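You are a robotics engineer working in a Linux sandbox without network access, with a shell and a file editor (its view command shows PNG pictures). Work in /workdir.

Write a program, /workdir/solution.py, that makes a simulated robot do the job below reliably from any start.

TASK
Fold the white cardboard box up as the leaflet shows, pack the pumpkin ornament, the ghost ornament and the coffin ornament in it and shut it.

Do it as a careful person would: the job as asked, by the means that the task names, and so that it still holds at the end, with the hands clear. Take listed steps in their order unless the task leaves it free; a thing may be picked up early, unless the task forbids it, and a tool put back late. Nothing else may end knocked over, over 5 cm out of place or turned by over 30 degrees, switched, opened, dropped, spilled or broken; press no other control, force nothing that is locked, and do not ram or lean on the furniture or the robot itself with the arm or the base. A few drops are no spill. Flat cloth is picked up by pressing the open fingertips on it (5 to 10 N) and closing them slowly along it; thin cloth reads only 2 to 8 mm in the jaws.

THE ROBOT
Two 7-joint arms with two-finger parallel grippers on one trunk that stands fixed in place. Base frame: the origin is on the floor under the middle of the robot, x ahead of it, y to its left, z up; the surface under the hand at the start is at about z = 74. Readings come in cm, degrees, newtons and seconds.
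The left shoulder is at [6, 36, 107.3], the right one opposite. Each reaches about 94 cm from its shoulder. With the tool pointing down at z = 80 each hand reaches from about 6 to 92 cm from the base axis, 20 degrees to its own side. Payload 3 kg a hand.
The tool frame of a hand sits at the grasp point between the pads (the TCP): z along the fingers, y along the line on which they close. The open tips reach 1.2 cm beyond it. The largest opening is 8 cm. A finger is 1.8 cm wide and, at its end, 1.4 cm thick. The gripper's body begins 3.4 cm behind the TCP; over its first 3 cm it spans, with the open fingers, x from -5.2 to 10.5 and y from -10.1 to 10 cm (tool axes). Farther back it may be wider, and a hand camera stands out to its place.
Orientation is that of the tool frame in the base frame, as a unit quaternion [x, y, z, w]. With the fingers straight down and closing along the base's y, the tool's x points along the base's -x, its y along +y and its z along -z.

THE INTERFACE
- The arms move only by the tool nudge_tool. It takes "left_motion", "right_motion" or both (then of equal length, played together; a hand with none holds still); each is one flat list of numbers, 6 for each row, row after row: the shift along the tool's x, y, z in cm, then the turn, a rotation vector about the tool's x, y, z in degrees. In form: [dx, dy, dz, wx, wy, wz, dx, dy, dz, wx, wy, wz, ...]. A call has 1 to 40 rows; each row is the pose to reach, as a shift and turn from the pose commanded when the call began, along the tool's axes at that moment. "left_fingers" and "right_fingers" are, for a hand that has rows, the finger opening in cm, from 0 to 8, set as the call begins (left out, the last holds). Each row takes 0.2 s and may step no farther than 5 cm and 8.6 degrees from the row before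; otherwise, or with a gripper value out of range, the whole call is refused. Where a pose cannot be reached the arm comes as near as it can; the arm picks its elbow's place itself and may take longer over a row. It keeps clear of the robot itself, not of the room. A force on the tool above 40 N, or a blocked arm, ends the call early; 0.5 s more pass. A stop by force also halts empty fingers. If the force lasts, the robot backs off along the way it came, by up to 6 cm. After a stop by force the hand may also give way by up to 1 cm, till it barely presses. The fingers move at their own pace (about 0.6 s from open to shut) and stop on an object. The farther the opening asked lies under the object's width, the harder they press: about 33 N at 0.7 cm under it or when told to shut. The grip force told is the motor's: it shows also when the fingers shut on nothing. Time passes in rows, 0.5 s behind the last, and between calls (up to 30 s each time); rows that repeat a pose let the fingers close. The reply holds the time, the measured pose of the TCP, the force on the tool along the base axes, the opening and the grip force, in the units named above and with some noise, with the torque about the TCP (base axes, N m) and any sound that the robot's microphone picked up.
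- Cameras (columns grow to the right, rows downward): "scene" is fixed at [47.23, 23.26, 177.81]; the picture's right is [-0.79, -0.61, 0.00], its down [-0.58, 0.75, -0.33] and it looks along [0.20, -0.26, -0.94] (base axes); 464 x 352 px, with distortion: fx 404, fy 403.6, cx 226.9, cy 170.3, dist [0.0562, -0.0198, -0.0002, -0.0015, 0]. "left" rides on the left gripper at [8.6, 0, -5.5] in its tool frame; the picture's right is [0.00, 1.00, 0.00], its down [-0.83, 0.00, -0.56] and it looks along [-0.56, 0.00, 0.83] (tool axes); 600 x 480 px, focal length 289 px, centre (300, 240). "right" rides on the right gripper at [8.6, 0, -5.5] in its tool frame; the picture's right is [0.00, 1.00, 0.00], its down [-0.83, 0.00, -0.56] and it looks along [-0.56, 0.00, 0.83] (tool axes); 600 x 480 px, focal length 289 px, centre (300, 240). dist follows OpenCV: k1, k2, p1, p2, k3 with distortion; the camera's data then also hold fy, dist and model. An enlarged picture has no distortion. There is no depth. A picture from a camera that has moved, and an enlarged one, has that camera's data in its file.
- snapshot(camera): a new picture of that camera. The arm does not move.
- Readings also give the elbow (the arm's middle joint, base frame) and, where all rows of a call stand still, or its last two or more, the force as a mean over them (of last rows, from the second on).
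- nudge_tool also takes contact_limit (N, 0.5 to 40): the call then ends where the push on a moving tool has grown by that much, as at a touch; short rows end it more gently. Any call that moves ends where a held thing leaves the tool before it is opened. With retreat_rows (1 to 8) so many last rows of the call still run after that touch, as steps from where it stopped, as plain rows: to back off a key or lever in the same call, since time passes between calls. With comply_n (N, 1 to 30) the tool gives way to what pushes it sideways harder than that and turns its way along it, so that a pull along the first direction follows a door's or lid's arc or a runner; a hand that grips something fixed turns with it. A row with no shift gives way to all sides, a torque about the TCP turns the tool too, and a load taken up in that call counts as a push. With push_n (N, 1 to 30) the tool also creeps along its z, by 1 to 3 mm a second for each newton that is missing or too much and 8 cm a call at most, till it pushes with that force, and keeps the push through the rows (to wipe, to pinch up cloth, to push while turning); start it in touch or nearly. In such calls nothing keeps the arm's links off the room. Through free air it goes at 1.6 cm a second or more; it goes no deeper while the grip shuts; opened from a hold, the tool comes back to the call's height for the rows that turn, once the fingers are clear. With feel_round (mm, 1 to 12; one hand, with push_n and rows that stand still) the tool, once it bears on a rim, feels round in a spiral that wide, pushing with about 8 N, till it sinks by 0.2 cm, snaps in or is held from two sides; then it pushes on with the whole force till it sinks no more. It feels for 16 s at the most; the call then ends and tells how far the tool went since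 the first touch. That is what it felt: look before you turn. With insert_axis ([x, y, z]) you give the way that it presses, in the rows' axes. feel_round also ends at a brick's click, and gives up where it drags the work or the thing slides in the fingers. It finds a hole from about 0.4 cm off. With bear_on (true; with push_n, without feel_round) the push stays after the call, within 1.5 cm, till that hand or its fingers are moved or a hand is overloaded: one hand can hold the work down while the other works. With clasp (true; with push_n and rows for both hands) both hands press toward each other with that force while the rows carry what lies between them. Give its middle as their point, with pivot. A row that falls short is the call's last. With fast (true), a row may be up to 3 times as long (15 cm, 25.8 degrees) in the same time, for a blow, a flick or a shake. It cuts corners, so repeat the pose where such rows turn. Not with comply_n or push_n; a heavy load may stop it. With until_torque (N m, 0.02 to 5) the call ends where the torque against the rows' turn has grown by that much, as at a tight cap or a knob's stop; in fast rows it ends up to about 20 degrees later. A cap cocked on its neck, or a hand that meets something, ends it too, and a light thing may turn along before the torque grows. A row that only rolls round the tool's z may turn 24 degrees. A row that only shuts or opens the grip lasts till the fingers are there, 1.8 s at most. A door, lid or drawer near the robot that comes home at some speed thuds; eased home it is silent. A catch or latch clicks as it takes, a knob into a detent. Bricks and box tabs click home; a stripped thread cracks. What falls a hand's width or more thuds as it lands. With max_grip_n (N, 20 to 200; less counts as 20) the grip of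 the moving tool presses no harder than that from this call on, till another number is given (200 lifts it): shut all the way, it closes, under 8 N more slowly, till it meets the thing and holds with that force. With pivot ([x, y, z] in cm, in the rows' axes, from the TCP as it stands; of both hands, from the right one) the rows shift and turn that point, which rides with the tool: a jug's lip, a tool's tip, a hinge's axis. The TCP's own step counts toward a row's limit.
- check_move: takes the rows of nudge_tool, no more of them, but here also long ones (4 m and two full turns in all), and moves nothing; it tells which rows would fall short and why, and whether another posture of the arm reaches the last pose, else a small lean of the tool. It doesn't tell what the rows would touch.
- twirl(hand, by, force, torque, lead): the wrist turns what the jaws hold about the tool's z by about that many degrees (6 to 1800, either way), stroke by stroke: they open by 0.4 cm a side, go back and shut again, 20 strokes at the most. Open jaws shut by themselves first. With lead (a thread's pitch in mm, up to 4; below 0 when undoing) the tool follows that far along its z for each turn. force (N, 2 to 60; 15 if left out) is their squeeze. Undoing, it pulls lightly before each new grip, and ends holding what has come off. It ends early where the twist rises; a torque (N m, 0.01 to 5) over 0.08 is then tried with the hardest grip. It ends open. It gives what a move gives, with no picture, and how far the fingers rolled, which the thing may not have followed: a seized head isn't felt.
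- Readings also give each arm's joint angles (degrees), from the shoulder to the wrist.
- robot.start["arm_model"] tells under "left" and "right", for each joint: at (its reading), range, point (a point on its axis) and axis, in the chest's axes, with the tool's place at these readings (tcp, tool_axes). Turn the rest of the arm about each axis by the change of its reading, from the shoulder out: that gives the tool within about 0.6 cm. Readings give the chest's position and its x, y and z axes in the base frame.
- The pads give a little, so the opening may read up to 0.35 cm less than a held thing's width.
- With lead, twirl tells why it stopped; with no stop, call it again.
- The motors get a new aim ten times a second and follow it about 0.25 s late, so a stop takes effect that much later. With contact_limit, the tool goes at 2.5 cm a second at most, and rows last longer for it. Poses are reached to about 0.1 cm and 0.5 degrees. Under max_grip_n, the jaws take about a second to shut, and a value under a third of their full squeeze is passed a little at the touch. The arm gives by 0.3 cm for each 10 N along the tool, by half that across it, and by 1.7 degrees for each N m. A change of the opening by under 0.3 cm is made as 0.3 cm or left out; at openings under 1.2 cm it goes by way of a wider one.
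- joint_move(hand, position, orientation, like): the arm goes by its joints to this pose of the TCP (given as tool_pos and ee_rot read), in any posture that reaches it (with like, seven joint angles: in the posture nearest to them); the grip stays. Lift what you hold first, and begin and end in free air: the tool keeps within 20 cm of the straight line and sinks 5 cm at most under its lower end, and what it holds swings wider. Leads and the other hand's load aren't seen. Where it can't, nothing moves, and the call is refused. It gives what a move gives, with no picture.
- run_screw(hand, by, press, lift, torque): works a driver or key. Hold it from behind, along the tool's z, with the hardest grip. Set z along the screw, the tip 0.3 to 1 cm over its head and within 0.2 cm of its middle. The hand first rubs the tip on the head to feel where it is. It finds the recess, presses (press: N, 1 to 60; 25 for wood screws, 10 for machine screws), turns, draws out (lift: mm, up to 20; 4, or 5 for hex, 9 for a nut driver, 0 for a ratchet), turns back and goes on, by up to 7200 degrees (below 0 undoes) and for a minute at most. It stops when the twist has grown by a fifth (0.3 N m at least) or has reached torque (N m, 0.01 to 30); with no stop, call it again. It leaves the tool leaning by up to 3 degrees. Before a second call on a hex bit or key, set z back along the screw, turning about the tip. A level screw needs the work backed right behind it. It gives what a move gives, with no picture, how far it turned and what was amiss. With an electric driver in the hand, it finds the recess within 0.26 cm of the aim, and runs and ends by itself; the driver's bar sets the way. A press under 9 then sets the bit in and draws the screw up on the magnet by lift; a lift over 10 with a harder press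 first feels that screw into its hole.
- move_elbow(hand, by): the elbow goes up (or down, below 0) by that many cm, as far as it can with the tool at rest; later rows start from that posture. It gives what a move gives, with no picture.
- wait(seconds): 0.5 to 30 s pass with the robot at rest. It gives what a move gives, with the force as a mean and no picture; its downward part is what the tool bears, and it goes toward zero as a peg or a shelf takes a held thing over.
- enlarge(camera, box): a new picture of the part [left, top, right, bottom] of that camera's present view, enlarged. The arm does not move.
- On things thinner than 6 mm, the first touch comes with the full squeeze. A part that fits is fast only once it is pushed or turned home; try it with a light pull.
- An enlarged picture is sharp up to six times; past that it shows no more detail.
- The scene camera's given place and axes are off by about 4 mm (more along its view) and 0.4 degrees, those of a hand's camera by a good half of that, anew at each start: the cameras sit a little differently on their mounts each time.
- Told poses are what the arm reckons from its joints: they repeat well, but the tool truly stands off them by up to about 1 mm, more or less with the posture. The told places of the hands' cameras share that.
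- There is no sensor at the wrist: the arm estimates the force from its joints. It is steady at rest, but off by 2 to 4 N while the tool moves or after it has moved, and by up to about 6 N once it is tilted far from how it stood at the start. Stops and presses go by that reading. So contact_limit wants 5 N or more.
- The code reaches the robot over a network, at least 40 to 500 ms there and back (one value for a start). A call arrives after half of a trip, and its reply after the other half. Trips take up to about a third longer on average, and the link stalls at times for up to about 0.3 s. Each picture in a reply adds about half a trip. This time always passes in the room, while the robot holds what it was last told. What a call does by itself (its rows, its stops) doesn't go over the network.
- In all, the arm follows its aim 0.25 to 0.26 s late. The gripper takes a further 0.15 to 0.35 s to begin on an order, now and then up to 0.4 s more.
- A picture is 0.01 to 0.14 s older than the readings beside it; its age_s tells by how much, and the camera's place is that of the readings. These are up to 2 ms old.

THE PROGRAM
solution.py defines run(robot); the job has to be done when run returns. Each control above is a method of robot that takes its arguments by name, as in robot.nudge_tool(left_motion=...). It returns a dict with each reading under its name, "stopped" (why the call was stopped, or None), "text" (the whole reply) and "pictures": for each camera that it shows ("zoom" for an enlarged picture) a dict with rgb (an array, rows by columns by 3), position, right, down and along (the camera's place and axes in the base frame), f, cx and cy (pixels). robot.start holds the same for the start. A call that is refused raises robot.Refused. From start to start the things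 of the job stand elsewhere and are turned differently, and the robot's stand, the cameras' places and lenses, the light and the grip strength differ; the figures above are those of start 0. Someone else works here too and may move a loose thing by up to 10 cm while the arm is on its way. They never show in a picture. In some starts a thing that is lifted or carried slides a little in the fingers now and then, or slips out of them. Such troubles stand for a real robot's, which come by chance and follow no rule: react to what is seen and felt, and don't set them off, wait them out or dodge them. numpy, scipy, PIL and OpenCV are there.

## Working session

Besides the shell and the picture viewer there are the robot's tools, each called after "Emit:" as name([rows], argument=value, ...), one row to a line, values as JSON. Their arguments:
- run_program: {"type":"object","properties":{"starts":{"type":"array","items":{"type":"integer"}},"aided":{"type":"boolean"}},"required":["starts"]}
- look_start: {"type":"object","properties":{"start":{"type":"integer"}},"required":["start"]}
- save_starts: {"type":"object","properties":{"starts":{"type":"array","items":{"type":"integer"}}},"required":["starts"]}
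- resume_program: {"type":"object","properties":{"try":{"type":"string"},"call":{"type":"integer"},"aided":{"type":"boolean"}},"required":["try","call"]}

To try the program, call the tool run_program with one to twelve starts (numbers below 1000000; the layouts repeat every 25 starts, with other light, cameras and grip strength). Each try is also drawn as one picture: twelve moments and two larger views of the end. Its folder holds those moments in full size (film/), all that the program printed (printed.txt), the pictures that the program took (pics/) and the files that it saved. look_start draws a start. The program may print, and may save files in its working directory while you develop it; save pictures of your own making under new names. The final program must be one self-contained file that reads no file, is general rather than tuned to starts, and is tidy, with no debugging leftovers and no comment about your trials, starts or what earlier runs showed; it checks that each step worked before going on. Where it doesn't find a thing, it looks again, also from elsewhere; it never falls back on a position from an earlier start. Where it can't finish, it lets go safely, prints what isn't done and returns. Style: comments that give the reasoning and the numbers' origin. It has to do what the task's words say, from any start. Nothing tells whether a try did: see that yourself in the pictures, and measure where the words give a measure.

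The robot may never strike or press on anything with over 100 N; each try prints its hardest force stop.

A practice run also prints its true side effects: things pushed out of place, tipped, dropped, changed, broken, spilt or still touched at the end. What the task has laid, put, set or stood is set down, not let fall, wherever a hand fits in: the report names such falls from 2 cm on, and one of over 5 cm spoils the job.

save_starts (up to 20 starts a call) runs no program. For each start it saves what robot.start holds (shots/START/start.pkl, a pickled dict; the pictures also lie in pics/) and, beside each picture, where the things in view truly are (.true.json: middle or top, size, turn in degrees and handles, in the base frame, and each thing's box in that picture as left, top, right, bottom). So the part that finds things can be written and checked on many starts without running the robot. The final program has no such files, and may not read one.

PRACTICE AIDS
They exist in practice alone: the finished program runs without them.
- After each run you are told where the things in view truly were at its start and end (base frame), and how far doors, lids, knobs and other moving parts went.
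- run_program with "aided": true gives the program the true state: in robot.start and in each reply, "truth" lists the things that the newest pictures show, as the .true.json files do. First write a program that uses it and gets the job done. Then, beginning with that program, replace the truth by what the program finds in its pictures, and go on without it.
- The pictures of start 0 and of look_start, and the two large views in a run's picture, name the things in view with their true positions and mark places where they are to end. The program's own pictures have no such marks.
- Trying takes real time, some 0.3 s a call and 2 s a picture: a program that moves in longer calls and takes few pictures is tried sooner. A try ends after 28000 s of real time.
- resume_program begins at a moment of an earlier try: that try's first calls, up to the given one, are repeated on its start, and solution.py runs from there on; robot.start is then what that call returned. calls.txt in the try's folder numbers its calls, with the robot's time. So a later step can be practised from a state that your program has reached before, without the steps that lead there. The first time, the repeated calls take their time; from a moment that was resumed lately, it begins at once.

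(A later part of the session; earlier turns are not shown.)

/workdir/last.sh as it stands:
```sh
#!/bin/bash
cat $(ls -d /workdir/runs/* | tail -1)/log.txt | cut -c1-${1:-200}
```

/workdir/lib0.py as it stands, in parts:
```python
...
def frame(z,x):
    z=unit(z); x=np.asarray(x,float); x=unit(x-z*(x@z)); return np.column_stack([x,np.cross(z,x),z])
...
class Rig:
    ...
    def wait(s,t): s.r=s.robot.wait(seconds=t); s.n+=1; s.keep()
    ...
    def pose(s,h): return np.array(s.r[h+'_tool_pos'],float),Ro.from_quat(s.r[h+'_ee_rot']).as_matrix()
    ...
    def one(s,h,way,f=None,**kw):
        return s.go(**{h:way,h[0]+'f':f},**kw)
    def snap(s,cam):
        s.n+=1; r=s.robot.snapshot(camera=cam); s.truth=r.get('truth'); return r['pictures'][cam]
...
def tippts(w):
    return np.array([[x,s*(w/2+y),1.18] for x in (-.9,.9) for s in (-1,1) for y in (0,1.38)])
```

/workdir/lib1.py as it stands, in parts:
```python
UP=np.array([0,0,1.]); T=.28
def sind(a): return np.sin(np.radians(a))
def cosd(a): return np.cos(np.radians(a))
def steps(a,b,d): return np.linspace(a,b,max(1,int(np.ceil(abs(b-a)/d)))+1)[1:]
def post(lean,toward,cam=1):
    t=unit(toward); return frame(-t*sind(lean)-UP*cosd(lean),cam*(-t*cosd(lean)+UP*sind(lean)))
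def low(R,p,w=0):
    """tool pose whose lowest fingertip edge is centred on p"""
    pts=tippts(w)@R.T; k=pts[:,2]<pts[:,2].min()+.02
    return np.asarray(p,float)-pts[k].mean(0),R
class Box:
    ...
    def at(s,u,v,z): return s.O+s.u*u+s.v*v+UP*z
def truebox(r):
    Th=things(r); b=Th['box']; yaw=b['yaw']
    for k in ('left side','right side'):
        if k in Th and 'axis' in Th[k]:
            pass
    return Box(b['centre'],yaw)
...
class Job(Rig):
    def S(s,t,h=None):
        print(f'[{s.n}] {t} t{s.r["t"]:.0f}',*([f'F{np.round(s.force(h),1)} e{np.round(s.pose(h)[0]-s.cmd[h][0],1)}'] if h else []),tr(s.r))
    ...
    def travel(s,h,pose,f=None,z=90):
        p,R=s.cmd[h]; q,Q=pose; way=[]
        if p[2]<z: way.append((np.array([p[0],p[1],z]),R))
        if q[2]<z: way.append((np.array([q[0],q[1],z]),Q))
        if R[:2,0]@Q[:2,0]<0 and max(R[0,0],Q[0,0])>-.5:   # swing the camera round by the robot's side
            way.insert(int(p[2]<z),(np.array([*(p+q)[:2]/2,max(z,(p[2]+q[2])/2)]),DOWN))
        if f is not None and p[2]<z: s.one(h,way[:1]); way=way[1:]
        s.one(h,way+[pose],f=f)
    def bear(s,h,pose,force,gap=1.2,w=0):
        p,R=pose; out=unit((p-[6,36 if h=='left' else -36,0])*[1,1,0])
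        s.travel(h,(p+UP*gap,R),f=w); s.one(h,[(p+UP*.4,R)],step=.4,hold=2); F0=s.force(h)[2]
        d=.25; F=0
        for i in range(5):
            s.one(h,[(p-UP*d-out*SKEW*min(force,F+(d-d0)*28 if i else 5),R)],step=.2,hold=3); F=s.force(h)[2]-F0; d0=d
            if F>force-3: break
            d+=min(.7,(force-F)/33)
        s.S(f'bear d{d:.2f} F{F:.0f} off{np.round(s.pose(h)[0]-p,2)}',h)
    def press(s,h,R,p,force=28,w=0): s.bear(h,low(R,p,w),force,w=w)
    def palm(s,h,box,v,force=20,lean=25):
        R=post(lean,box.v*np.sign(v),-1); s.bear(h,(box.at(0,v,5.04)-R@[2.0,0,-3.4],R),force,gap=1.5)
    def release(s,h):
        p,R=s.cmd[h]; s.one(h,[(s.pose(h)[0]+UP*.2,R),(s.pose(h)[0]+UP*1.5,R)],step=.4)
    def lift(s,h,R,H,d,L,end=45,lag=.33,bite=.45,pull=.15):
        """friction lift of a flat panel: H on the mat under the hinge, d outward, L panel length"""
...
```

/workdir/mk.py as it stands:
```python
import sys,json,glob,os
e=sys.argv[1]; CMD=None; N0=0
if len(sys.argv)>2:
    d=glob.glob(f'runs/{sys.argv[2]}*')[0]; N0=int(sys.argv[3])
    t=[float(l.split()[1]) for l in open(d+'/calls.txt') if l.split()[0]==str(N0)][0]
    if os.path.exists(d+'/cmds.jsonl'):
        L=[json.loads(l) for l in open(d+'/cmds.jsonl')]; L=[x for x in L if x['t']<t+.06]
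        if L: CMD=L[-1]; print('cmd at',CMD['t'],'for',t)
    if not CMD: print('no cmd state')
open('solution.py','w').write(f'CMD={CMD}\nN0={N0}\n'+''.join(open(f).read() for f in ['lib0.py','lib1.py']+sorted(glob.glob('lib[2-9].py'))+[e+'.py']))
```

Emit:
resume_program(try="026_start0", call=80, aided=true)

```text
start 0: the program crashed; ended at 238 s after 7 calls; force stops 1, the hardest at 51 N; side effects: tee pile is still touched; order box right side is still touched; order box left side is still touched; picture: runs/027_start0/film.png
truly, at the start (base frame, cm): white cardboard box middle [75.0, 21.7, 74.1], turned 157.0 degrees; pumpkin ornament middle [61.0, -20.6, 75.8], turned -94.0 degrees; white cardboard box inside top [74.9, 21.5, 74.3], turned 157.0 degrees; ghost ornament middle [69.5, -21.1, 75.8], turned -94.0 degrees; coffin ornament middle [78.3, -21.7, 75.8], turned -94.0 degrees; white cardboard box right back ear middle [61.5, 16.0, 74.1], turned to 0.0 degrees (shut 90.0, open 0.0); white cardboard box right side middle [65.7, 25.7, 74.1], turned to -0.0 degrees (shut 90.0, open 0.0); white cardboard box right lid wing middle [58.3, 6.0, 74.1], turned to 0.0 degrees (shut 90.0, open 0.0); white cardboard box lid flap middle [63.0, -6.2, 74.1], turned to 0.0 degrees (shut 90.0, open 0.0); ornament board middle [69.5, -21.1, 74.4], turned -94.0 degrees; white cardboard box right front ear middle [70.0, 35.6, 74.1], turned to -0.0 degrees (shut 90.0, open 0.0); white cardboard box back wall middle [70.8, 11.9, 74.1], turned to -0.0 degrees (shut 90.0, open 0.0); white cardboard box lid middle [66.8, 2.7, 74.1], turned to 0.0 degrees (shut 90.0, open 0.0); white cardboard box front wall middle [79.2, 31.4, 74.1], turned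 to -0.0 degrees (shut 90.0, open 0.0); pumpkin lid middle [78.6, -36.5, 77.7], turned -90.0 degrees; white cardboard box wall top middle [80.3, 34.0, 74.1], turned to -0.0 degrees (shut 90.0, open 0.0)
truly, at the end (base frame, cm): white cardboard box middle [61.8, 21.5, 74.2], turned -180.0 degrees; pumpkin ornament middle [61.0, -20.6, 75.8], turned -94.0 degrees; white cardboard box inside top [61.8, 21.3, 74.3], turned -180.0 degrees; ghost ornament middle [69.5, -21.1, 75.8], turned -94.0 degrees; coffin ornament middle [78.3, -21.7, 75.8], turned -94.0 degrees; white cardboard box inner wall middle [61.7, 37.6, 74.3], turned to 0.5 degrees (shut 90.0, open 0.0); white cardboard box right back ear middle [56.7, 13.7, 76.8], turned to 91.3 degrees (shut 90.0, open 0.0); white cardboard box left back ear middle [67.2, 13.7, 77.0], turned to 89.2 degrees (shut 90.0, open 0.0); white cardboard box wall top middle [61.7, 34.9, 74.2], turned to 0.8 degrees (shut 90.0, open 0.0); white cardboard box right side middle [53.9, 21.4, 76.6], turned to 84.7 degrees (shut 90.0, open 0.0); white cardboard box left side middle [69.9, 21.5, 76.6], turned to 79.9 degrees (shut 90.0, open 0.0); white cardboard box back wall middle [61.9, 10.9, 74.1], turned to -0.0 degrees (shut 90.0, open 0.0); white cardboard box front wall middle [61.7, 32.1, 74.2], turned to 0.8 degrees (shut 90.0, open 0.0); white cardboard box right front ear middle [56.8, 29.2, 76.9], turned to 90.7 degrees (shut 90.0, open 0.0); white cardboard box left front ear middle [67.0, 29.4, 77.1], turned to 89.4 degrees (shut 90.0, open 0.0); folded orange t-shirt middle [70.6, 54.6, 77.1], turned -89.0 degrees
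truly, parts that move: white cardboard box right back ear turns from 90 (shut) to 0 (open) degrees: 0 at the start, -0.5 to 159.4 on the way, 91.3 at the end; white cardboard box right side turns from 90 (shut) to 0 (open) degrees: -0 at the start, -0 to 85 on the way, 84.7 at the end; white cardboard box right lid wing turns from 90 (shut) to 0 (open) degrees: 0 at the start, 0 to 0 on the way, 0 at the end; white cardboard box lid flap turns from 90 (shut) to 0 (open) degrees: 0 at the start, 0 to 0 on the way, 0 at the end; white cardboard box right front ear turns from 90 (shut) to 0 (open) degrees: -0 at the start, -0 to 90.7 on the way, 90.7 at the end; white cardboard box back wall turns from 90 (shut) to 0 (open) degrees: -0 at the start, -0 to -0 on the way, -0 at the end; white cardboard box lid turns from 90 (shut) to 0 (open) degrees: 0 at the start, 0 to 0.2 on the way, -0 at the end; white cardboard box front wall turns from 90 (shut) to 0 (open) degrees: -0 at the start, -0 to 0.9 on the way, 0.8 at the end
Traceback (most recent call last):
  File "solution.py", line 227, in run
    g.wall_up(box); g.snap('left')
    ~~~~~~~~~^^^^^
  File "solution.py", line 215, in wall_up
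    s.one(h,[C(-12,6),C(-11.3,1.6)],step=1.5)
    ~~~~~^^^^^^^^^^^^^^^^^^^^^^^^^^^^^^^^^^^^
  File "solution.py", line 67, in one
    return s.go(**{h:way,h[0]+'f':f},**kw)
           ~~~~^^^^^^^^^^^^^^^^^^^^^^^^^^^
  File "solution.py", line 52, in go
    if s.strict: s.show(); raise SystemError('stop')
                           ^^^^^^^^^^^^^^^^^^^^^^^^^
SystemError: stop
```

```bash
cd /workdir && ./last.sh 300
```

```text
[80] start t220 box[61.8,21.5,74.1]y-180t0 rbe=91 lbe=89 rfe=91 lfe=89 RS=85 LS=80
['box', 'pumpkin ornament', 'inside', 'ghost ornament', 'coffin ornament', 'right back ear', 'left back ear', 'right side', 'left side', 'back wall', 'right front ear', 'left front ear', 'front wall', 'inner wall', 'wall top', 'lid']
[84] pushed z74.01 bite0.30 lag0.28 t227 F[ 0.9  8.5 -0.1] e[0.  0.3 0.1] 
[85] lifted t234 F[ 0.2 -0.9  1. ] e[ 0. -0.  0.] 
[86] off t236 F[ 0.6 -5.  -0.2] e[-0.  -0.1  0. ] 
STOP stopped in row 7 (left hand): the force on the tool passed its limit at 51 N (the readings
[87]  t=238.2 | l p[61.85 42.36 76.7 ] e[ 0.05 -0.49 -5.11] 29.6d F[-1.4 -1.7  0.8] w1.0 | r p[61.86 19.18 76.49] e[0.27 0.04 1.25] 0.8d F[-1.6 -0.7 -1.3] w0.0
```

```bash
cd /workdir
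cat > lib2.py <<'E'
class Job(Job):
    def tilted(s,box,tilt): return frame(box.v*sind(tilt)-UP*cosd(tilt),-box.u)
    def wall_up(s,box):
        h=box.F
        s.lift(h,s.tilted(box,-6),box.at(0,-8.15,0),-box.v,10.3,end=36,lag=.25,bite=.38,pull=.5)
        def C(x,z,t):
            R=s.tilted(box,t); return box.at(0,x-8.15,z)-(box.v*cosd(t)+UP*sind(t))*1.38-R[:,2]*1.18,R
        s.one(h,[C(-11.3,1.7,0)],step=1.5)
        for way in ([(-9.6,2,0),(-7.5,3.8,0),(-5.7,5.8,10),(-3.9,6.6,20)],[(-2.6,4.8,25),(-1.6,3.8,30),(-.6,3.8,30),(-.14,3.8,30)]):
            s.one(h,[C(*p) for p in way],step=.5,turn=4,hold=1); s.S('sweep',h)
        s.wait(3)
        s.one(h,[C(*p) for p in [(-.4,5.2,30),(.2,6.5,30),(1.6,6.8,30),(3,6.1,30)]],step=.5,hold=1); s.S('over',h)
        s.wait(2)
        s.one(h,[C(*p) for p in [(0,8,30),(-3,10,30)]],step=1,hold=1); s.S('rest',h)
    def jaw(s,box,x,z,tilt,w):
        R=s.tilted(box,tilt)
        return box.at(0,x-8.15,z)+(box.v*cosd(tilt)+UP*sind(tilt))*w/2-R[:,2]*1.18,R
E
cat > e17.py <<'E'
def run(robot):
    g=Job(robot); box=truebox(g.r); g.S('start')
    g.wall_up(box); g.snap('left')
E
python3 mk.py e17 026 80
```

```text
cmd at 219.3 for 219.5
```

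Emit:
resume_program(try="026_start0", call=80, aided=true)

```text
start 0: the program ran to its end; ended at 259 s after 14 calls; force stops 0; side effects: order box right side is still touched; order box left side is still touched; picture: runs/028_start0/film.png
truly, at the start (base frame, cm): white cardboard box middle [75.0, 21.7, 74.1], turned 157.0 degrees; pumpkin ornament middle [61.0, -20.6, 75.8], turned -94.0 degrees; white cardboard box inside top [74.9, 21.5, 74.3], turned 157.0 degrees; ghost ornament middle [69.5, -21.1, 75.8], turned -94.0 degrees; coffin ornament middle [78.3, -21.7, 75.8], turned -94.0 degrees; white cardboard box right back ear middle [61.5, 16.0, 74.1], turned to 0.0 degrees (shut 90.0, open 0.0); white cardboard box right side middle [65.7, 25.7, 74.1], turned to -0.0 degrees (shut 90.0, open 0.0); white cardboard box right lid wing middle [58.3, 6.0, 74.1], turned to 0.0 degrees (shut 90.0, open 0.0); white cardboard box lid flap middle [63.0, -6.2, 74.1], turned to 0.0 degrees (shut 90.0, open 0.0); ornament board middle [69.5, -21.1, 74.4], turned -94.0 degrees; white cardboard box right front ear middle [70.0, 35.6, 74.1], turned to -0.0 degrees (shut 90.0, open 0.0); white cardboard box back wall middle [70.8, 11.9, 74.1], turned to -0.0 degrees (shut 90.0, open 0.0); white cardboard box lid middle [66.8, 2.7, 74.1], turned to 0.0 degrees (shut 90.0, open 0.0); white cardboard box front wall middle [79.2, 31.4, 74.1], turned to -0.0 degrees (shut 90.0, open 0.0); pumpkin lid middle [78.6, -36.5, 77.7], turned -90.0 degrees; white cardboard box wall top middle [80.3, 34.0, 74.1], turned to -0.0 degrees (shut 90.0, open 0.0)
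truly, at the end (base frame, cm): white cardboard box middle [61.8, 21.5, 74.1], turned -180.0 degrees; pumpkin ornament middle [61.0, -20.6, 75.8], turned -94.0 degrees; white cardboard box inside top [61.8, 21.3, 74.3], turned -180.0 degrees; ghost ornament middle [69.5, -21.1, 75.8], turned -94.0 degrees; coffin ornament middle [78.3, -21.7, 75.8], turned -94.0 degrees; white cardboard box right back ear middle [56.8, 13.7, 76.8], turned to 91.3 degrees (shut 90.0, open 0.0); white cardboard box left back ear middle [67.3, 13.7, 77.1], turned to 89.2 degrees (shut 90.0, open 0.0); white cardboard box right side middle [54.0, 21.4, 76.6], turned to 85.4 degrees (shut 90.0, open 0.0); white cardboard box left side middle [69.9, 21.5, 76.6], turned to 79.4 degrees (shut 90.0, open 0.0); white cardboard box back wall middle [61.9, 10.8, 74.1], turned to 0.0 degrees (shut 90.0, open 0.0); white cardboard box wall top middle [61.7, 34.9, 74.4], turned to 4.6 degrees (shut 90.0, open 0.0); white cardboard box inner wall middle [61.7, 37.6, 74.7], turned to -1.2 degrees (shut 90.0, open 0.0); white cardboard box left front ear middle [67.0, 29.4, 77.1], turned to 89.4 degrees (shut 90.0, open 0.0); white cardboard box front wall middle [61.7, 32.1, 74.3], turned to 2.5 degrees (shut 90.0, open 0.0); white cardboard box right front ear middle [56.8, 29.2, 76.8], turned to 90.7 degrees (shut 90.0, open 0.0); white cardboard box lid middle [62.0, 0.8, 74.2], turned to -0.0 degrees (shut 90.0, open 0.0)
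truly, parts that move: white cardboard box right back ear turns from 90 (shut) to 0 (open) degrees: 0 at the start, 0 to 91.4 on the way, 91.3 at the end; white cardboard box right side turns from 90 (shut) to 0 (open) degrees: -0 at the start, -0 to 85.5 on the way, 85.4 at the end; white cardboard box right lid wing turns from 90 (shut) to 0 (open) degrees: 0 at the start, 0 to 0 on the way, 0 at the end; white cardboard box lid flap turns from 90 (shut) to 0 (open) degrees: 0 at the start, 0 to 0 on the way, 0 at the end; white cardboard box right front ear turns from 90 (shut) to 0 (open) degrees: -0 at the start, -0 to 90.7 on the way, 90.7 at the end; white cardboard box back wall turns from 90 (shut) to 0 (open) degrees: -0 at the start, -0 to -0 on the way, 0 at the end; white cardboard box lid turns from 90 (shut) to 0 (open) degrees: 0 at the start, 0 to 0 on the way, -0 at the end; white cardboard box front wall turns from 90 (shut) to 0 (open) degrees: -0 at the start, -0 to 18.6 on the way, 2.5 at the end
```

```bash
cd /workdir && ./last.sh 300
```

```text
[80] start t220 box[61.8,21.5,74.1]y-180t0 rbe=91 lbe=89 rfe=91 lfe=89 RS=85 LS=80
[84] pushed z74.01 bite0.38 lag0.24 t228 F[2.4 6.9 0.5] e[0.1 0.2 0.1] 
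[85] lifted t235 F[-1.3  3.1  0.3] e[0.1 0.2 0.1] FW=19 top=22 IW=14
[86] off t237 F[-0.2 -1.8  0.1] e[ 0.  -0.1  0.1] FW=2 top=5 IW=-1
[88] sweep t244 F[ 1.  -1.  -0.2] e[-0.1 -0.   0. ] 
[89] sweep t247 F[-2.2 -1.2 -1.3] e[-0.1 -0.   0. ] 
[91] over t254 F[-0.4  0.2  0.9] e[-0.1 -0.1 -0. ] 
[93] rest t259 F[-0.2 -1.4 -0.6] e[-0.1 -0.   0. ] 
```

```bash
cd /workdir
cat > lib2.py <<'E'
class Job(Job):
    def edge(s,h,R,H,d,L,lag,bite):
        H=np.array(H,float); pts=tippts(0)@R.T; b=(pts@-d).max()-low(R,np.zeros(3))[0]@d
        P=lambda x,z: low(R,H+d*(x+b)+UP*z)
        s.travel(h,P(L+1,1.),f=0)
        s.one(h,[P(L+1,-.2)],step=.25,hold=1)
        H[2]+=s.pose(h)[0][2]-P(0,0)[0][2]
        for i in range(3):
            s.one(h,[P(L+.6,0)][i:]+[P(L-bite,0)],step=.22,hold=1)
            got=(s.pose(h)[0]-s.cmd[h][0])@d
            if got>lag-.05: break
            bite+=min(.45,(lag-got)*1.6)
        s.S(f'pushed z{H[2]:.2f} bite{bite:.2f} lag{got:.2f}',h)
        return P,bite
    def jaw(s,box,x,z,tilt,w,back=0):
        R=frame(box.v*sind(tilt)-UP*cosd(tilt),-box.u)
        return box.at(0,x-8.15,z)-(box.v*cosd(tilt)+UP*sind(tilt))*(w/2+back)-R[:,2]*1.18,R
    def wall_up(s,box):
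        h=box.F; C=lambda x,z,t: s.jaw(box,x,z,t,0,1.38)
        P,bite=s.edge(h,C(0,0,-6)[1],box.at(0,-8.15,0),-box.v,10.3,.25,.38)
        s.one(h,[P(10.3-bite-z*z/13,z) for z in steps(0,4,.25)]+[C(*p) for p in [(-7.5,5.1,-6),(-6,5.8,-2),(-4.3,6.2,5),(-2.3,6.2,15)]],step=.45,turn=3,hold=6); s.S('curl',h)
        R=post(25,-box.v); E=lambda x,z:(box.at(0,x-8.15,z)-R@[.9,0,1.18],R)
        s.one(h,[C(-6,7.5,10),C(-10.5,7.5,5),E(-10.5,7),E(-9.5,3.6)],step=1.5); s.S('rest',h)
        for way in ([(-6.3,4.3),(-4.6,4.4)],[(-3.9,3),(-3,3.2),(-1.7,4),(-.7,4),(-.14,4)]):
            s.one(h,[E(*p) for p in way],step=.5,hold=1); s.S('sweep',h)
        s.wait(3)
        s.one(h,[E(-3,4.5),E(-7,5),E(-8,9)],step=1.2,hold=1); s.S('rest',h)
    def roll(s,box):
        h=box.F; J=lambda *a: s.jaw(box,*a)
        s.one(h,[J(-7.5,9,5,5),J(-6.5,7.4,5,5)],f=5)
        for way in ([(-2.3,7.1,15),(-.2,6.4,30)],[(1.6,6.2,36)],[(3.9,6.3,36)],[(4.19,5.2,30)],[(4.4,4,24)]):
            s.one(h,[J(*p,5) for p in way],step=.5,turn=3,hold=1); s.S(f'die {way[-1]}',h)
E
cat > e17.py <<'E'
def run(robot):
    g=Job(robot); box=truebox(g.r); g.S('start')
    g.wall_up(box); g.roll(box)
E
python3 mk.py e17 026 80
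```

```text
cmd at 219.3 for 219.5
```

Emit:
resume_program(try="026_start0", call=80, aided=true)

```text
start 0: the program ran to its end; ended at 269 s after 16 calls; force stops 0; side effects: order box right side is still touched; order box left side is still touched; picture: runs/029_start0/film.png
truly, at the start (base frame, cm): white cardboard box middle [75.0, 21.7, 74.1], turned 157.0 degrees; pumpkin ornament middle [61.0, -20.6, 75.8], turned -94.0 degrees; white cardboard box inside top [74.9, 21.5, 74.3], turned 157.0 degrees; ghost ornament middle [69.5, -21.1, 75.8], turned -94.0 degrees; coffin ornament middle [78.3, -21.7, 75.8], turned -94.0 degrees; white cardboard box right back ear middle [61.5, 16.0, 74.1], turned to 0.0 degrees (shut 90.0, open 0.0); white cardboard box right side middle [65.7, 25.7, 74.1], turned to -0.0 degrees (shut 90.0, open 0.0); white cardboard box right lid wing middle [58.3, 6.0, 74.1], turned to 0.0 degrees (shut 90.0, open 0.0); white cardboard box lid flap middle [63.0, -6.2, 74.1], turned to 0.0 degrees (shut 90.0, open 0.0); ornament board middle [69.5, -21.1, 74.4], turned -94.0 degrees; white cardboard box right front ear middle [70.0, 35.6, 74.1], turned to -0.0 degrees (shut 90.0, open 0.0); white cardboard box back wall middle [70.8, 11.9, 74.1], turned to -0.0 degrees (shut 90.0, open 0.0); white cardboard box lid middle [66.8, 2.7, 74.1], turned to 0.0 degrees (shut 90.0, open 0.0); white cardboard box front wall middle [79.2, 31.4, 74.1], turned to -0.0 degrees (shut 90.0, open 0.0); pumpkin lid middle [78.6, -36.5, 77.7], turned -90.0 degrees; white cardboard box wall top middle [80.3, 34.0, 74.1], turned to -0.0 degrees (shut 90.0, open 0.0)
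truly, at the end (base frame, cm): white cardboard box middle [61.8, 21.5, 74.1], turned -180.0 degrees; pumpkin ornament middle [61.0, -20.6, 75.8], turned -94.0 degrees; white cardboard box inside top [61.8, 21.3, 74.3], turned -180.0 degrees; ghost ornament middle [69.5, -21.1, 75.8], turned -94.0 degrees; coffin ornament middle [78.3, -21.7, 75.8], turned -94.0 degrees; white cardboard box right front ear middle [56.8, 29.2, 76.8], turned to 90.7 degrees (shut 90.0, open 0.0); white cardboard box left front ear middle [67.0, 29.4, 77.1], turned to 89.4 degrees (shut 90.0, open 0.0); white cardboard box front wall middle [61.7, 32.1, 74.1], turned to -0.0 degrees (shut 90.0, open 0.0); white cardboard box right back ear middle [56.8, 13.7, 76.8], turned to 91.3 degrees (shut 90.0, open 0.0); white cardboard box left back ear middle [67.3, 13.7, 77.1], turned to 89.2 degrees (shut 90.0, open 0.0); white cardboard box wall top middle [61.7, 34.9, 74.3], turned to 21.8 degrees (shut 90.0, open 0.0); white cardboard box right side middle [54.0, 21.4, 76.6], turned to 85.4 degrees (shut 90.0, open 0.0); white cardboard box left side middle [69.9, 21.5, 76.6], turned to 79.3 degrees (shut 90.0, open 0.0); white cardboard box back wall middle [61.9, 10.9, 74.1], turned to 0.0 degrees (shut 90.0, open 0.0); white cardboard box inner wall middle [61.7, 37.4, 75.3], turned to -1.3 degrees (shut 90.0, open 0.0); white cardboard box lid middle [62.0, 0.8, 74.2], turned to -0.0 degrees (shut 90.0, open 0.0)
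truly, parts that move: white cardboard box right back ear turns from 90 (shut) to 0 (open) degrees: 0 at the start, 0 to 91.4 on the way, 91.3 at the end; white cardboard box right side turns from 90 (shut) to 0 (open) degrees: -0 at the start, -0 to 85.4 on the way, 85.4 at the end; white cardboard box right lid wing turns from 90 (shut) to 0 (open) degrees: 0 at the start, 0 to 0 on the way, 0 at the end; white cardboard box lid flap turns from 90 (shut) to 0 (open) degrees: 0 at the start, 0 to 0 on the way, 0 at the end; white cardboard box right front ear turns from 90 (shut) to 0 (open) degrees: -0 at the start, -0 to 90.7 on the way, 90.7 at the end; white cardboard box back wall turns from 90 (shut) to 0 (open) degrees: -0 at the start, -0 to -0 on the way, 0 at the end; white cardboard box lid turns from 90 (shut) to 0 (open) degrees: 0 at the start, 0 to 0 on the way, -0 at the end; white cardboard box front wall turns from 90 (shut) to 0 (open) degrees: -0 at the start, -0 to 0.2 on the way, -0 at the end
```

```bash
cd /workdir && ./last.sh 300
```

```text
[80] start t220 box[61.8,21.5,74.1]y-180t0 rbe=91 lbe=89 rfe=91 lfe=89 RS=85 LS=80
[84] pushed z74.00 bite0.38 lag0.22 t228 F[0.6 7.  0. ] e[0.1 0.2 0.1] 
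[85] curl t237 F[-0.9 -0.2 -1.5] e[ 0.1 -0.1  0.1] top=22 IW=-1
[86] rest t242 F[-0.7 -0.7  1.4] e[ 0.1 -0.   0.1] 
[87] sweep t245 F[-0.6 -0.2 -1.2] e[ 0. -0.  0.] 
[88] sweep t248 F[ 0.4 -0.6 -0.1] e[ 0.  -0.1  0. ] 
[90] rest t255 F[-0.3 -0.6 -2.3] e[ 0.1 -0.   0.1] 
[92] die (-0.2, 6.4, 30) t263 F[ 1.4 -0.9 -1.2] e[-0.  0. -0.] 
[93] die (1.6, 6.2, 36) t264 F[-1.3 -0.9 -1.2] e[-0.  -0.1  0. ] 
[94] die (3.9, 6.3, 36) t266 F[-1.8 -0.1 -0.7] e[-0.1 -0.  -0. ] 
[95] die (4.19, 5.2, 30) t267 F[ 0.6 -1.5 -2.6] e[-0.  0.  0.] 
[96] die (4.4, 4, 24) t268 F[-0.8 -1.2  0.2] e[-0. -0.  0.] 
```

```bash
cd /workdir
python3 - <<'E'
s=open('/workdir/lib2.py').read()
a=s.index("        P,bite=s.edge(h,C");b=s.index("            s.one(h,[E(*p)")
s=s[:a]+'''        s.lift(h,C(0,0,-6)[1],box.at(0,-13.06,0),-box.v,5.39,lag=.27,bite=.42)
        def E(x,z,t=25):
            R=post(t,-box.v); return box.at(0,x-8.15,z)-R@[.9,0,1.18],R
        s.one(h,[E(-11.3,4,0),E(-11.3,1,0)],step=1.5); s.one(h,[E(-11.2,.25,0)],step=.3)
        for way in ([(-10.1,.35,3),(-9.9,1.2,12),(-9.3,2.4,22),(-8,3.4)],[(-6.3,4.3),(-4.6,4.4)],[(-3.9,3),(-3,3.2),(-1.7,4),(-.7,4),(-.14,4)]):
'''+s[b:]
s=s.replace("s.one(h,[E(*p) for p in way],step=.5,hold=1)","s.one(h,[E(*p) for p in way],step=.5,turn=4,hold=1)")
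open('/workdir/lib2.py','w').write(s)
E
python3 mk.py e17 026 80
```

```text
cmd at 219.3 for 219.5
```

Emit:
resume_program(try="026_start0", call=80, aided=true)

```text
start 0: the program crashed; ended at 247 s after 11 calls; force stops 1, the hardest at 40 N; side effects: order box inner is still touched; order box right side is still touched; order box left side is still touched; picture: runs/030_start0/film.png
truly, at the start (base frame, cm): white cardboard box middle [75.0, 21.7, 74.1], turned 157.0 degrees; pumpkin ornament middle [61.0, -20.6, 75.8], turned -94.0 degrees; white cardboard box inside top [74.9, 21.5, 74.3], turned 157.0 degrees; ghost ornament middle [69.5, -21.1, 75.8], turned -94.0 degrees; coffin ornament middle [78.3, -21.7, 75.8], turned -94.0 degrees; white cardboard box right back ear middle [61.5, 16.0, 74.1], turned to 0.0 degrees (shut 90.0, open 0.0); white cardboard box right side middle [65.7, 25.7, 74.1], turned to -0.0 degrees (shut 90.0, open 0.0); white cardboard box right lid wing middle [58.3, 6.0, 74.1], turned to 0.0 degrees (shut 90.0, open 0.0); white cardboard box lid flap middle [63.0, -6.2, 74.1], turned to 0.0 degrees (shut 90.0, open 0.0); ornament board middle [69.5, -21.1, 74.4], turned -94.0 degrees; white cardboard box right front ear middle [70.0, 35.6, 74.1], turned to -0.0 degrees (shut 90.0, open 0.0); white cardboard box back wall middle [70.8, 11.9, 74.1], turned to -0.0 degrees (shut 90.0, open 0.0); white cardboard box lid middle [66.8, 2.7, 74.1], turned to 0.0 degrees (shut 90.0, open 0.0); white cardboard box front wall middle [79.2, 31.4, 74.1], turned to -0.0 degrees (shut 90.0, open 0.0); pumpkin lid middle [78.6, -36.5, 77.7], turned -90.0 degrees; white cardboard box wall top middle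 [80.3, 34.0, 74.1], turned to -0.0 degrees (shut 90.0, open 0.0)
truly, at the end (base frame, cm): white cardboard box middle [61.9, 19.6, 74.4], turned 180.0 degrees; pumpkin ornament middle [61.0, -20.6, 75.8], turned -94.0 degrees; white cardboard box inside top [61.9, 19.5, 74.5], turned 180.0 degrees; ghost ornament middle [69.5, -21.1, 75.8], turned -94.0 degrees; coffin ornament middle [78.3, -21.7, 75.8], turned -94.0 degrees; white cardboard box inner wall middle [62.0, 33.7, 79.8], turned to 6.4 degrees (shut 90.0, open 0.0); white cardboard box wall top middle [62.0, 32.2, 77.5], turned to 21.3 degrees (shut 90.0, open 0.0); white cardboard box front wall middle [62.0, 29.9, 75.9], turned to 29.3 degrees (shut 90.0, open 0.0); white cardboard box right side middle [54.1, 19.6, 76.9], turned to 85.7 degrees (shut 90.0, open 0.0); white cardboard box left side middle [70.1, 19.5, 76.8], turned to 76.4 degrees (shut 90.0, open 0.0); white cardboard box right back ear middle [56.8, 11.8, 76.8], turned to 91.0 degrees (shut 90.0, open 0.0); white cardboard box right front ear middle [57.0, 27.4, 77.3], turned to 90.4 degrees (shut 90.0, open 0.0); white cardboard box left front ear middle [67.3, 27.4, 77.7], turned to 89.1 degrees (shut 90.0, open 0.0); white cardboard box left back ear middle [67.4, 11.6, 77.2], turned to 88.8 degrees (shut 90.0, open 0.0); white cardboard box back wall middle [61.8, 9.0, 74.1], turned to 1.8 degrees (shut 90.0, open 0.0); white cardboard box lid middle [61.8, -1.1, 74.2], turned to -0.0 degrees (shut 90.0, open 0.0)
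truly, parts that move: white cardboard box right back ear turns from 90 (shut) to 0 (open) degrees: 0 at the start, 0 to 91.4 on the way, 91 at the end; white cardboard box right side turns from 90 (shut) to 0 (open) degrees: -0 at the start, -0 to 85.7 on the way, 85.7 at the end; white cardboard box right lid wing turns from 90 (shut) to 0 (open) degrees: 0 at the start, 0 to 0 on the way, 0 at the end; white cardboard box lid flap turns from 90 (shut) to 0 (open) degrees: 0 at the start, 0 to 0 on the way, 0 at the end; white cardboard box right front ear turns from 90 (shut) to 0 (open) degrees: -0 at the start, -0 to 90.7 on the way, 90.4 at the end; white cardboard box back wall turns from 90 (shut) to 0 (open) degrees: -0 at the start, -0 to 1.8 on the way, 1.8 at the end; white cardboard box lid turns from 90 (shut) to 0 (open) degrees: 0 at the start, 0 to 0 on the way, -0 at the end; white cardboard box front wall turns from 90 (shut) to 0 (open) degrees: -0 at the start, -0 to 36.9 on the way, 29.3 at the end
Traceback (most recent call last):
  File "solution.py", line 244, in run
    g.wall_up(box); g.roll(box)
    ~~~~~~~~~^^^^^
  File "solution.py", line 234, in wall_up
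    s.one(h,[E(*p) for p in way],step=.5,turn=4,hold=1); s.S('sweep',h)
    ~~~~~^^^^^^^^^^^^^^^^^^^^^^^^^^^^^^^^^^^^^^^^^^^^^^
  File "solution.py", line 67, in one
    return s.go(**{h:way,h[0]+'f':f},**kw)
           ~~~~^^^^^^^^^^^^^^^^^^^^^^^^^^^
  File "solution.py", line 52, in go
    if s.strict: s.show(); raise SystemError('stop')
                           ^^^^^^^^^^^^^^^^^^^^^^^^^
SystemError: stop
```

```bash
cd /workdir && ./last.sh 300
```

```text
[80] start t220 box[61.8,21.5,74.1]y-180t0 rbe=91 lbe=89 rfe=91 lfe=89 RS=85 LS=80
[84] pushed z74.00 bite0.42 lag0.25 t228 F[0.5 6.8 1.5] e[0.  0.3 0. ] 
[85] lifted t233 F[2.5 8.1 1.5] e[0.1 0.3 0.2] box[61.8,21.4,74.1]y-180t0 top=30 IW=16
[86] off t235 F[-0.1 -2.8  1.9] e[ 0.1 -0.1  0. ] top=10 IW=2
[89] sweep t243 F[1.  2.4 0. ] e[ 0.1 -0.   0.1] FW=9 top=26 IW=13
[90] sweep t245 F[ 0.7  0.3 -1.9] e[ 0.  0. -0.] FW=37 top=24 IW=7
STOP stopped in row 8 (right hand): the force on the tool passed its limit at 40 N (the reading
[91]  t=247.3 | l p[62.03 34.62 78.54] e[ 0.23 -0.94 -0.55] 0.6d F[-0.8 -1.5 -0.1] w0.0 | r p[62.08 18.96 76.6 ] e[ 0.49 -0.18  1.36] 0.8d F[-0.6 -0.5  4. ] w1.0
```

```bash
cd /workdir
python3 - <<'E'
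s=open('/workdir/lib2.py').read()
s=s.replace("[(-6.3,4.3),(-4.6,4.4)],[(-3.9,3),(-3,3.2),(-1.7,4),(-.7,4),(-.14,4)]","[(-6.3,4.3),(-4.6,4.8),(-3.2,5.7),(-1.6,6.35)],[(0,6.5),(.7,6.5)]")
s=s.replace("        s.one(h,[E(-3,4.5),E(-7,5),E(-8,9)],step=1.2,hold=1); s.S('rest',h)","""        s.one(h,[E(1.2,7.6),E(2.6,7.3),E(3.6,6.2)],step=.5,hold=6); s.S('over',h)
        s.one(h,[E(1,8),E(-3,9),E(-7,10)],step=1.2,hold=1); s.S('rest',h)""")
open('/workdir/lib2.py','w').write(s)
E
python3 mk.py e17 026 80
```

```text
cmd at 219.3 for 219.5
```

Emit:
resume_program(try="026_start0", call=80, aided=true)

```text
start 0: the program ran to its end; ended at 273 s after 20 calls; force stops 0; side effects: order box inner is still touched; order box right side is still touched; order box left side is still touched; picture: runs/031_start0/film.png
truly, at the start (base frame, cm): white cardboard box middle [75.0, 21.7, 74.1], turned 157.0 degrees; pumpkin ornament middle [61.0, -20.6, 75.8], turned -94.0 degrees; white cardboard box inside top [74.9, 21.5, 74.3], turned 157.0 degrees; ghost ornament middle [69.5, -21.1, 75.8], turned -94.0 degrees; coffin ornament middle [78.3, -21.7, 75.8], turned -94.0 degrees; white cardboard box right back ear middle [61.5, 16.0, 74.1], turned to 0.0 degrees (shut 90.0, open 0.0); white cardboard box right side middle [65.7, 25.7, 74.1], turned to -0.0 degrees (shut 90.0, open 0.0); white cardboard box right lid wing middle [58.3, 6.0, 74.1], turned to 0.0 degrees (shut 90.0, open 0.0); white cardboard box lid flap middle [63.0, -6.2, 74.1], turned to 0.0 degrees (shut 90.0, open 0.0); ornament board middle [69.5, -21.1, 74.4], turned -94.0 degrees; white cardboard box right front ear middle [70.0, 35.6, 74.1], turned to -0.0 degrees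 (shut 90.0, open 0.0); white cardboard box back wall middle [70.8, 11.9, 74.1], turned to -0.0 degrees (shut 90.0, open 0.0); white cardboard box lid middle [66.8, 2.7, 74.1], turned to 0.0 degrees (shut 90.0, open 0.0); white cardboard box front wall middle [79.2, 31.4, 74.1], turned to -0.0 degrees (shut 90.0, open 0.0); pumpkin lid middle [78.6, -36.5, 77.7], turned -90.0 degrees; white cardboard box wall top middle [80.3, 34.0, 74.1], turned to -0.0 degrees (shut 90.0, open 0.0)
truly, at the end (base frame, cm): white cardboard box middle [61.9, 21.4, 74.1], turned -180.0 degrees; pumpkin ornament middle [61.0, -20.6, 75.8], turned -94.0 degrees; white cardboard box inside top [61.9, 21.2, 74.3], turned -180.0 degrees; ghost ornament middle [69.5, -21.1, 75.8], turned -94.0 degrees; coffin ornament middle [78.3, -21.7, 75.8], turned -94.0 degrees; white cardboard box wall top middle [61.8, 29.2, 79.3], turned to 30.2 degrees (shut 90.0, open 0.0); white cardboard box inner wall middle [61.8, 26.6, 79.3], turned to 66.1 degrees (shut 90.0, open 0.0); white cardboard box front wall middle [61.8, 29.4, 76.6], turned to 92.2 degrees (shut 90.0, open 0.0); white cardboard box left front ear middle [67.0, 28.6, 77.0], turned to 102.2 degrees (shut 90.0, open 0.0); white cardboard box right front ear middle [56.6, 28.1, 76.9], turned to 112.4 degrees (shut 90.0, open 0.0); white cardboard box right back ear middle [56.7, 13.6, 76.9], turned to 91.3 degrees (shut 90.0, open 0.0); white cardboard box left back ear middle [67.2, 13.5, 77.0], turned to 89.2 degrees (shut 90.0, open 0.0); white cardboard box right side middle [53.9, 21.3, 76.6], turned to 83.4 degrees (shut 90.0, open 0.0); white cardboard box left side middle [69.9, 21.4, 76.6], turned to 81.4 degrees (shut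 90.0, open 0.0); white cardboard box back wall middle [61.9, 10.7, 74.2], turned to 0.0 degrees (shut 90.0, open 0.0); white cardboard box lid middle [62.0, 0.6, 74.2], turned to -0.0 degrees (shut 90.0, open 0.0)
truly, parts that move: white cardboard box right back ear turns from 90 (shut) to 0 (open) degrees: 0 at the start, 0 to 91.4 on the way, 91.3 at the end; white cardboard box right side turns from 90 (shut) to 0 (open) degrees: -0 at the start, -0 to 85.6 on the way, 83.4 at the end; white cardboard box right lid wing turns from 90 (shut) to 0 (open) degrees: 0 at the start, 0 to 0 on the way, 0 at the end; white cardboard box lid flap turns from 90 (shut) to 0 (open) degrees: 0 at the start, 0 to 0 on the way, 0 at the end; white cardboard box right front ear turns from 90 (shut) to 0 (open) degrees: -0 at the start, -0 to 129.7 on the way, 112.4 at the end; white cardboard box back wall turns from 90 (shut) to 0 (open) degrees: -0 at the start, -0 to -0 on the way, 0 at the end; white cardboard box lid turns from 90 (shut) to 0 (open) degrees: 0 at the start, 0 to 0 on the way, -0 at the end; white cardboard box front wall turns from 90 (shut) to 0 (open) degrees: -0 at the start, -0 to 92.7 on the way, 92.2 at the end
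```

```bash
cd /workdir && ./last.sh 300
```

```text
[80] start t220 box[61.8,21.5,74.1]y-180t0 rbe=91 lbe=89 rfe=91 lfe=89 RS=85 LS=80
[84] pushed z74.00 bite0.42 lag0.25 t228 F[0.5 6.8 1.5] e[0.  0.3 0. ] 
[85] lifted t233 F[2.3 7.7 1.6] e[0.1 0.3 0.2] box[61.8,21.4,74.1]y-180t0 top=31 IW=15
[86] off t235 F[ 0.2 -2.7  1.8] e[ 0.  -0.1  0. ] top=11 IW=2
[89] sweep t243 F[1.1 2.5 0.6] e[ 0.1 -0.   0.2] FW=10 top=26 IW=11
[90] sweep t247 F[-1.8  1.1 -2.1] e[ 0.  -0.1  0.1] FW=71 top=21 IW=5
[91] sweep t249 F[ 0.   2.6 -1. ] e[0.1 0.  0. ] rfe=93 lfe=93 FW=91
[93] over t256 F[-3.1 11.6 10.6] e[0.1 0.5 0.5] box[61.9,21.4,74.1]y-180t0 rfe=115 lfe=99 FW=92 top=42 IW=22
[94] rest t259 F[ 0.7 -3.3 -0.1] e[ 0. -0.  0.] rfe=91 lfe=90 FW=52 top=20 IW=9
[96] die (-0.2, 6.4, 30) t267 F[-1.7  0.3  1.9] e[ 0.  -0.1  0.1] FW=88 top=26 IW=10
[97] die (1.6, 6.2, 36) t268 F[1.1 4.9 2.1] e[0.  0.3 0. ] rfe=113 lfe=99 FW=92 top=38 IW=15
[98] die (3.9, 6.3, 36) t270 F[-0.2  6.2  2.7] e[0.  0.2 0.1] rfe=130 lfe=105 top=49 IW=23
[99] die (4.19, 5.2, 30) t271 F[-3.4  5.7  9.6] e[0.1 0.3 0.4] rfe=123 lfe=104 top=36 IW=52
[100] die (4.4, 4, 24) t273 F[-6.4 11.1 30.4] e[0.1 0.5 1.2] rfe=113 lfe=102 RS=83 LS=81 top=30 IW=66
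```

```bash
cd /workdir
cat >> lib2.py <<'E'
    def square(s,box):
        R=post(0,-box.v,-1); p=box.at(0,-7.88,4.55+1.18)
        s.travel(box.F,(p+UP*2,R),f=8); s.release(box.B); s.S('released')
        s.one(box.F,[(p+UP*1,R)],step=.5); s.one(box.F,[(p,R)],step=.2,hold=2); s.S('ears down',box.F)
        s.palm(box.B,box,5.5,near=True)
        s.one(box.F,[(p+UP*3,R)],step=1); s.S('squared')
E
python3 - <<'E'
s=open('/workdir/lib1.py').read()
s=s.replace("def bear(s,h,pose,force,gap=1.2,w=0):","def bear(s,h,pose,force,gap=1.2,w=0,near=False):").replace("        s.travel(h,(p+UP*gap,R),f=w); s.one(h,[(p+UP*.4,R)],step=.4,hold=2)","        if not near: s.travel(h,(p+UP*gap,R),f=w)\n        s.one(h,[(p+UP*.4,R)],step=.4,hold=2)")
s=s.replace("force=20,lean=25):","force=20,lean=25,near=False):").replace("force,gap=1.5)","force,gap=1.5,near=near)")
open('/workdir/lib1.py','w').write(s)
s=open('/workdir/lib2.py').read()
s=s.replace(",[(4.4,4,24)]):","):")
open('/workdir/lib2.py','w').write(s)
E
cat > e17.py <<'E'
def run(robot):
    g=Job(robot); box=truebox(g.r); g.S('start')
    g.square(box); box=truebox(g.r); g.wall_up(box); g.roll(box)
E
python3 mk.py e17 026 80
```

```text
cmd at 219.3 for 219.5
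```

Emit:
resume_program(try="026_start0", call=80, aided=true)

```text
start 0: the program ran to its end; ended at 295 s after 31 calls; force stops 0; side effects: order box inner is still touched; order box right side is still touched; order box left side is still touched; picture: runs/032_start0/film.png
truly, at the start (base frame, cm): white cardboard box middle [75.0, 21.7, 74.1], turned 157.0 degrees; pumpkin ornament middle [61.0, -20.6, 75.8], turned -94.0 degrees; white cardboard box inside top [74.9, 21.5, 74.3], turned 157.0 degrees; ghost ornament middle [69.5, -21.1, 75.8], turned -94.0 degrees; coffin ornament middle [78.3, -21.7, 75.8], turned -94.0 degrees; white cardboard box right back ear middle [61.5, 16.0, 74.1], turned to 0.0 degrees (shut 90.0, open 0.0); white cardboard box right side middle [65.7, 25.7, 74.1], turned to -0.0 degrees (shut 90.0, open 0.0); white cardboard box right lid wing middle [58.3, 6.0, 74.1], turned to 0.0 degrees (shut 90.0, open 0.0); white cardboard box lid flap middle [63.0, -6.2, 74.1], turned to 0.0 degrees (shut 90.0, open 0.0); ornament board middle [69.5, -21.1, 74.4], turned -94.0 degrees; white cardboard box right front ear middle [70.0, 35.6, 74.1], turned to -0.0 degrees (shut 90.0, open 0.0); white cardboard box back wall middle [70.8, 11.9, 74.1], turned to -0.0 degrees (shut 90.0, open 0.0); white cardboard box lid middle [66.8, 2.7, 74.1], turned to 0.0 degrees (shut 90.0, open 0.0); white cardboard box front wall middle [79.2, 31.4, 74.1], turned to -0.0 degrees (shut 90.0, open 0.0); pumpkin lid middle [78.6, -36.5, 77.7], turned -90.0 degrees; white cardboard box wall top middle [80.3, 34.0, 74.1], turned to -0.0 degrees (shut 90.0, open 0.0)
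truly, at the end (base frame, cm): white cardboard box middle [62.1, 21.4, 74.1], turned 180.0 degrees; pumpkin ornament middle [61.0, -20.6, 75.8], turned -94.0 degrees; white cardboard box inside top [62.1, 21.2, 74.3], turned 180.0 degrees; ghost ornament middle [69.5, -21.1, 75.8], turned -94.0 degrees; coffin ornament middle [78.3, -21.7, 75.8], turned -94.0 degrees; white cardboard box wall top middle [62.2, 29.2, 79.3], turned to 52.3 degrees (shut 90.0, open 0.0); white cardboard box inner wall middle [62.2, 26.5, 79.4], turned to 37.5 degrees (shut 90.0, open 0.0); white cardboard box front wall middle [62.2, 29.5, 76.6], turned to 91.4 degrees (shut 90.0, open 0.0); white cardboard box right front ear middle [57.2, 28.1, 76.6], turned to 113.0 degrees (shut 90.0, open 0.0); white cardboard box left front ear middle [67.3, 28.7, 76.9], turned to 99.7 degrees (shut 90.0, open 0.0); white cardboard box right back ear middle [57.2, 13.7, 76.6], turned to 91.3 degrees (shut 90.0, open 0.0); white cardboard box left back ear middle [67.3, 13.5, 76.9], turned to 89.2 degrees (shut 90.0, open 0.0); white cardboard box right side middle [54.5, 21.5, 76.6], turned to 89.3 degrees (shut 90.0, open 0.0); white cardboard box left side middle [70.1, 21.4, 76.6], turned to 82.9 degrees (shut 90.0, open 0.0); white cardboard box back wall middle [62.1, 10.8, 74.1], turned to 0.0 degrees (shut 90.0, open 0.0); white cardboard box lid middle [62.0, 0.7, 74.1], turned to -0.0 degrees (shut 90.0, open 0.0)
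truly, parts that move: white cardboard box right back ear turns from 90 (shut) to 0 (open) degrees: 0 at the start, 0 to 91.4 on the way, 91.3 at the end; white cardboard box right side turns from 90 (shut) to 0 (open) degrees: -0 at the start, -0 to 90.2 on the way, 89.3 at the end; white cardboard box right lid wing turns from 90 (shut) to 0 (open) degrees: 0 at the start, 0 to 0 on the way, 0 at the end; white cardboard box lid flap turns from 90 (shut) to 0 (open) degrees: 0 at the start, 0 to 0 on the way, 0 at the end; white cardboard box right front ear turns from 90 (shut) to 0 (open) degrees: -0 at the start, -0 to 114.2 on the way, 113 at the end; white cardboard box back wall turns from 90 (shut) to 0 (open) degrees: -0 at the start, -0 to -0 on the way, 0 at the end; white cardboard box lid turns from 90 (shut) to 0 (open) degrees: 0 at the start, 0 to 0 on the way, -0 at the end; white cardboard box front wall turns from 90 (shut) to 0 (open) degrees: -0 at the start, -0 to 91.5 on the way, 91.4 at the end
```

```bash
cd /workdir && ./last.sh 300
```

```text
[80] start t220 box[61.8,21.5,74.1]y-180t0 rbe=91 lbe=89 rfe=91 lfe=89 RS=85 LS=80
[83] released t229 box[61.8,21.5,74.2]y-180t0
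[85] ears down t232 F[-2.2 -1.2 12.3] e[ 0.  -0.   0.6] box[62.1,21.6,74.2]y180t0 RS=87 LS=85
[91] bear d1.66 F17 off[-0.09 -0.06 -0.3 ] t242 F[-2.7  1.1 17.7] e[0.1 0.1 1.3] box[62.1,21.6,74.1]y180t0 lfe=90
[92] squared t243 lfe=89 RS=89 LS=83
[96] pushed z74.01 bite0.42 lag0.22 t253 F[ 1.3  3.4 -0.7] e[-0.1  0.2  0.1] 
[97] lifted t257 F[-0.5  8.6  2.3] e[-0.   0.4  0.2] box[62.1,21.4,74.1]y180t0 FW=3 top=25 IW=15
[98] off t259 F[ 1.4 -3.8  1.4] e[-0.1 -0.1  0.1] LS=82 FW=0 top=7 IW=-0
[101] sweep t267 F[-1.4  2.2  0.5] e[0.  0.1 0.2] RS=90 FW=11 top=23 IW=11
[102] sweep t271 F[ 0.4  2.1 -0.8] e[-0.1  0.   0.1] FW=68 top=27 IW=4
[103] sweep t273 F[3.1 2.2 1.4] e[-0.  -0.1  0.1] lfe=91 FW=90 top=26
[105] over t280 F[-2.8  8.8  6.7] e[0.  0.4 0.4] rfe=114 lfe=99 FW=92 top=56 IW=9
[106] rest t283 F[ 0.3 -2.9 -2.1] e[-0.1 -0.   0. ] rfe=91 lfe=90 FW=51 top=28 IW=2
[108] die (-0.2, 6.4, 30) t290 F[-1.4  1.1  0.2] e[0.  0.  0.2] FW=85 top=35 IW=2
[109] die (1.6, 6.2, 36) t292 F[-1.1  2.  -0.5] e[-0.   0.1  0.1] rfe=92 lfe=96 FW=91 top=47 IW=6
[110] die (3.9, 6.3, 36) t294 F[-1.3  3.5  2.9] e[0.  0.2 0.2] rfe=113 lfe=100 top=57 IW=15
[111] die (4.19, 5.2, 30) t295 F[-1.   1.   5.1] e[0.  0.1 0.3] RS=89 top=52 IW=38
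```

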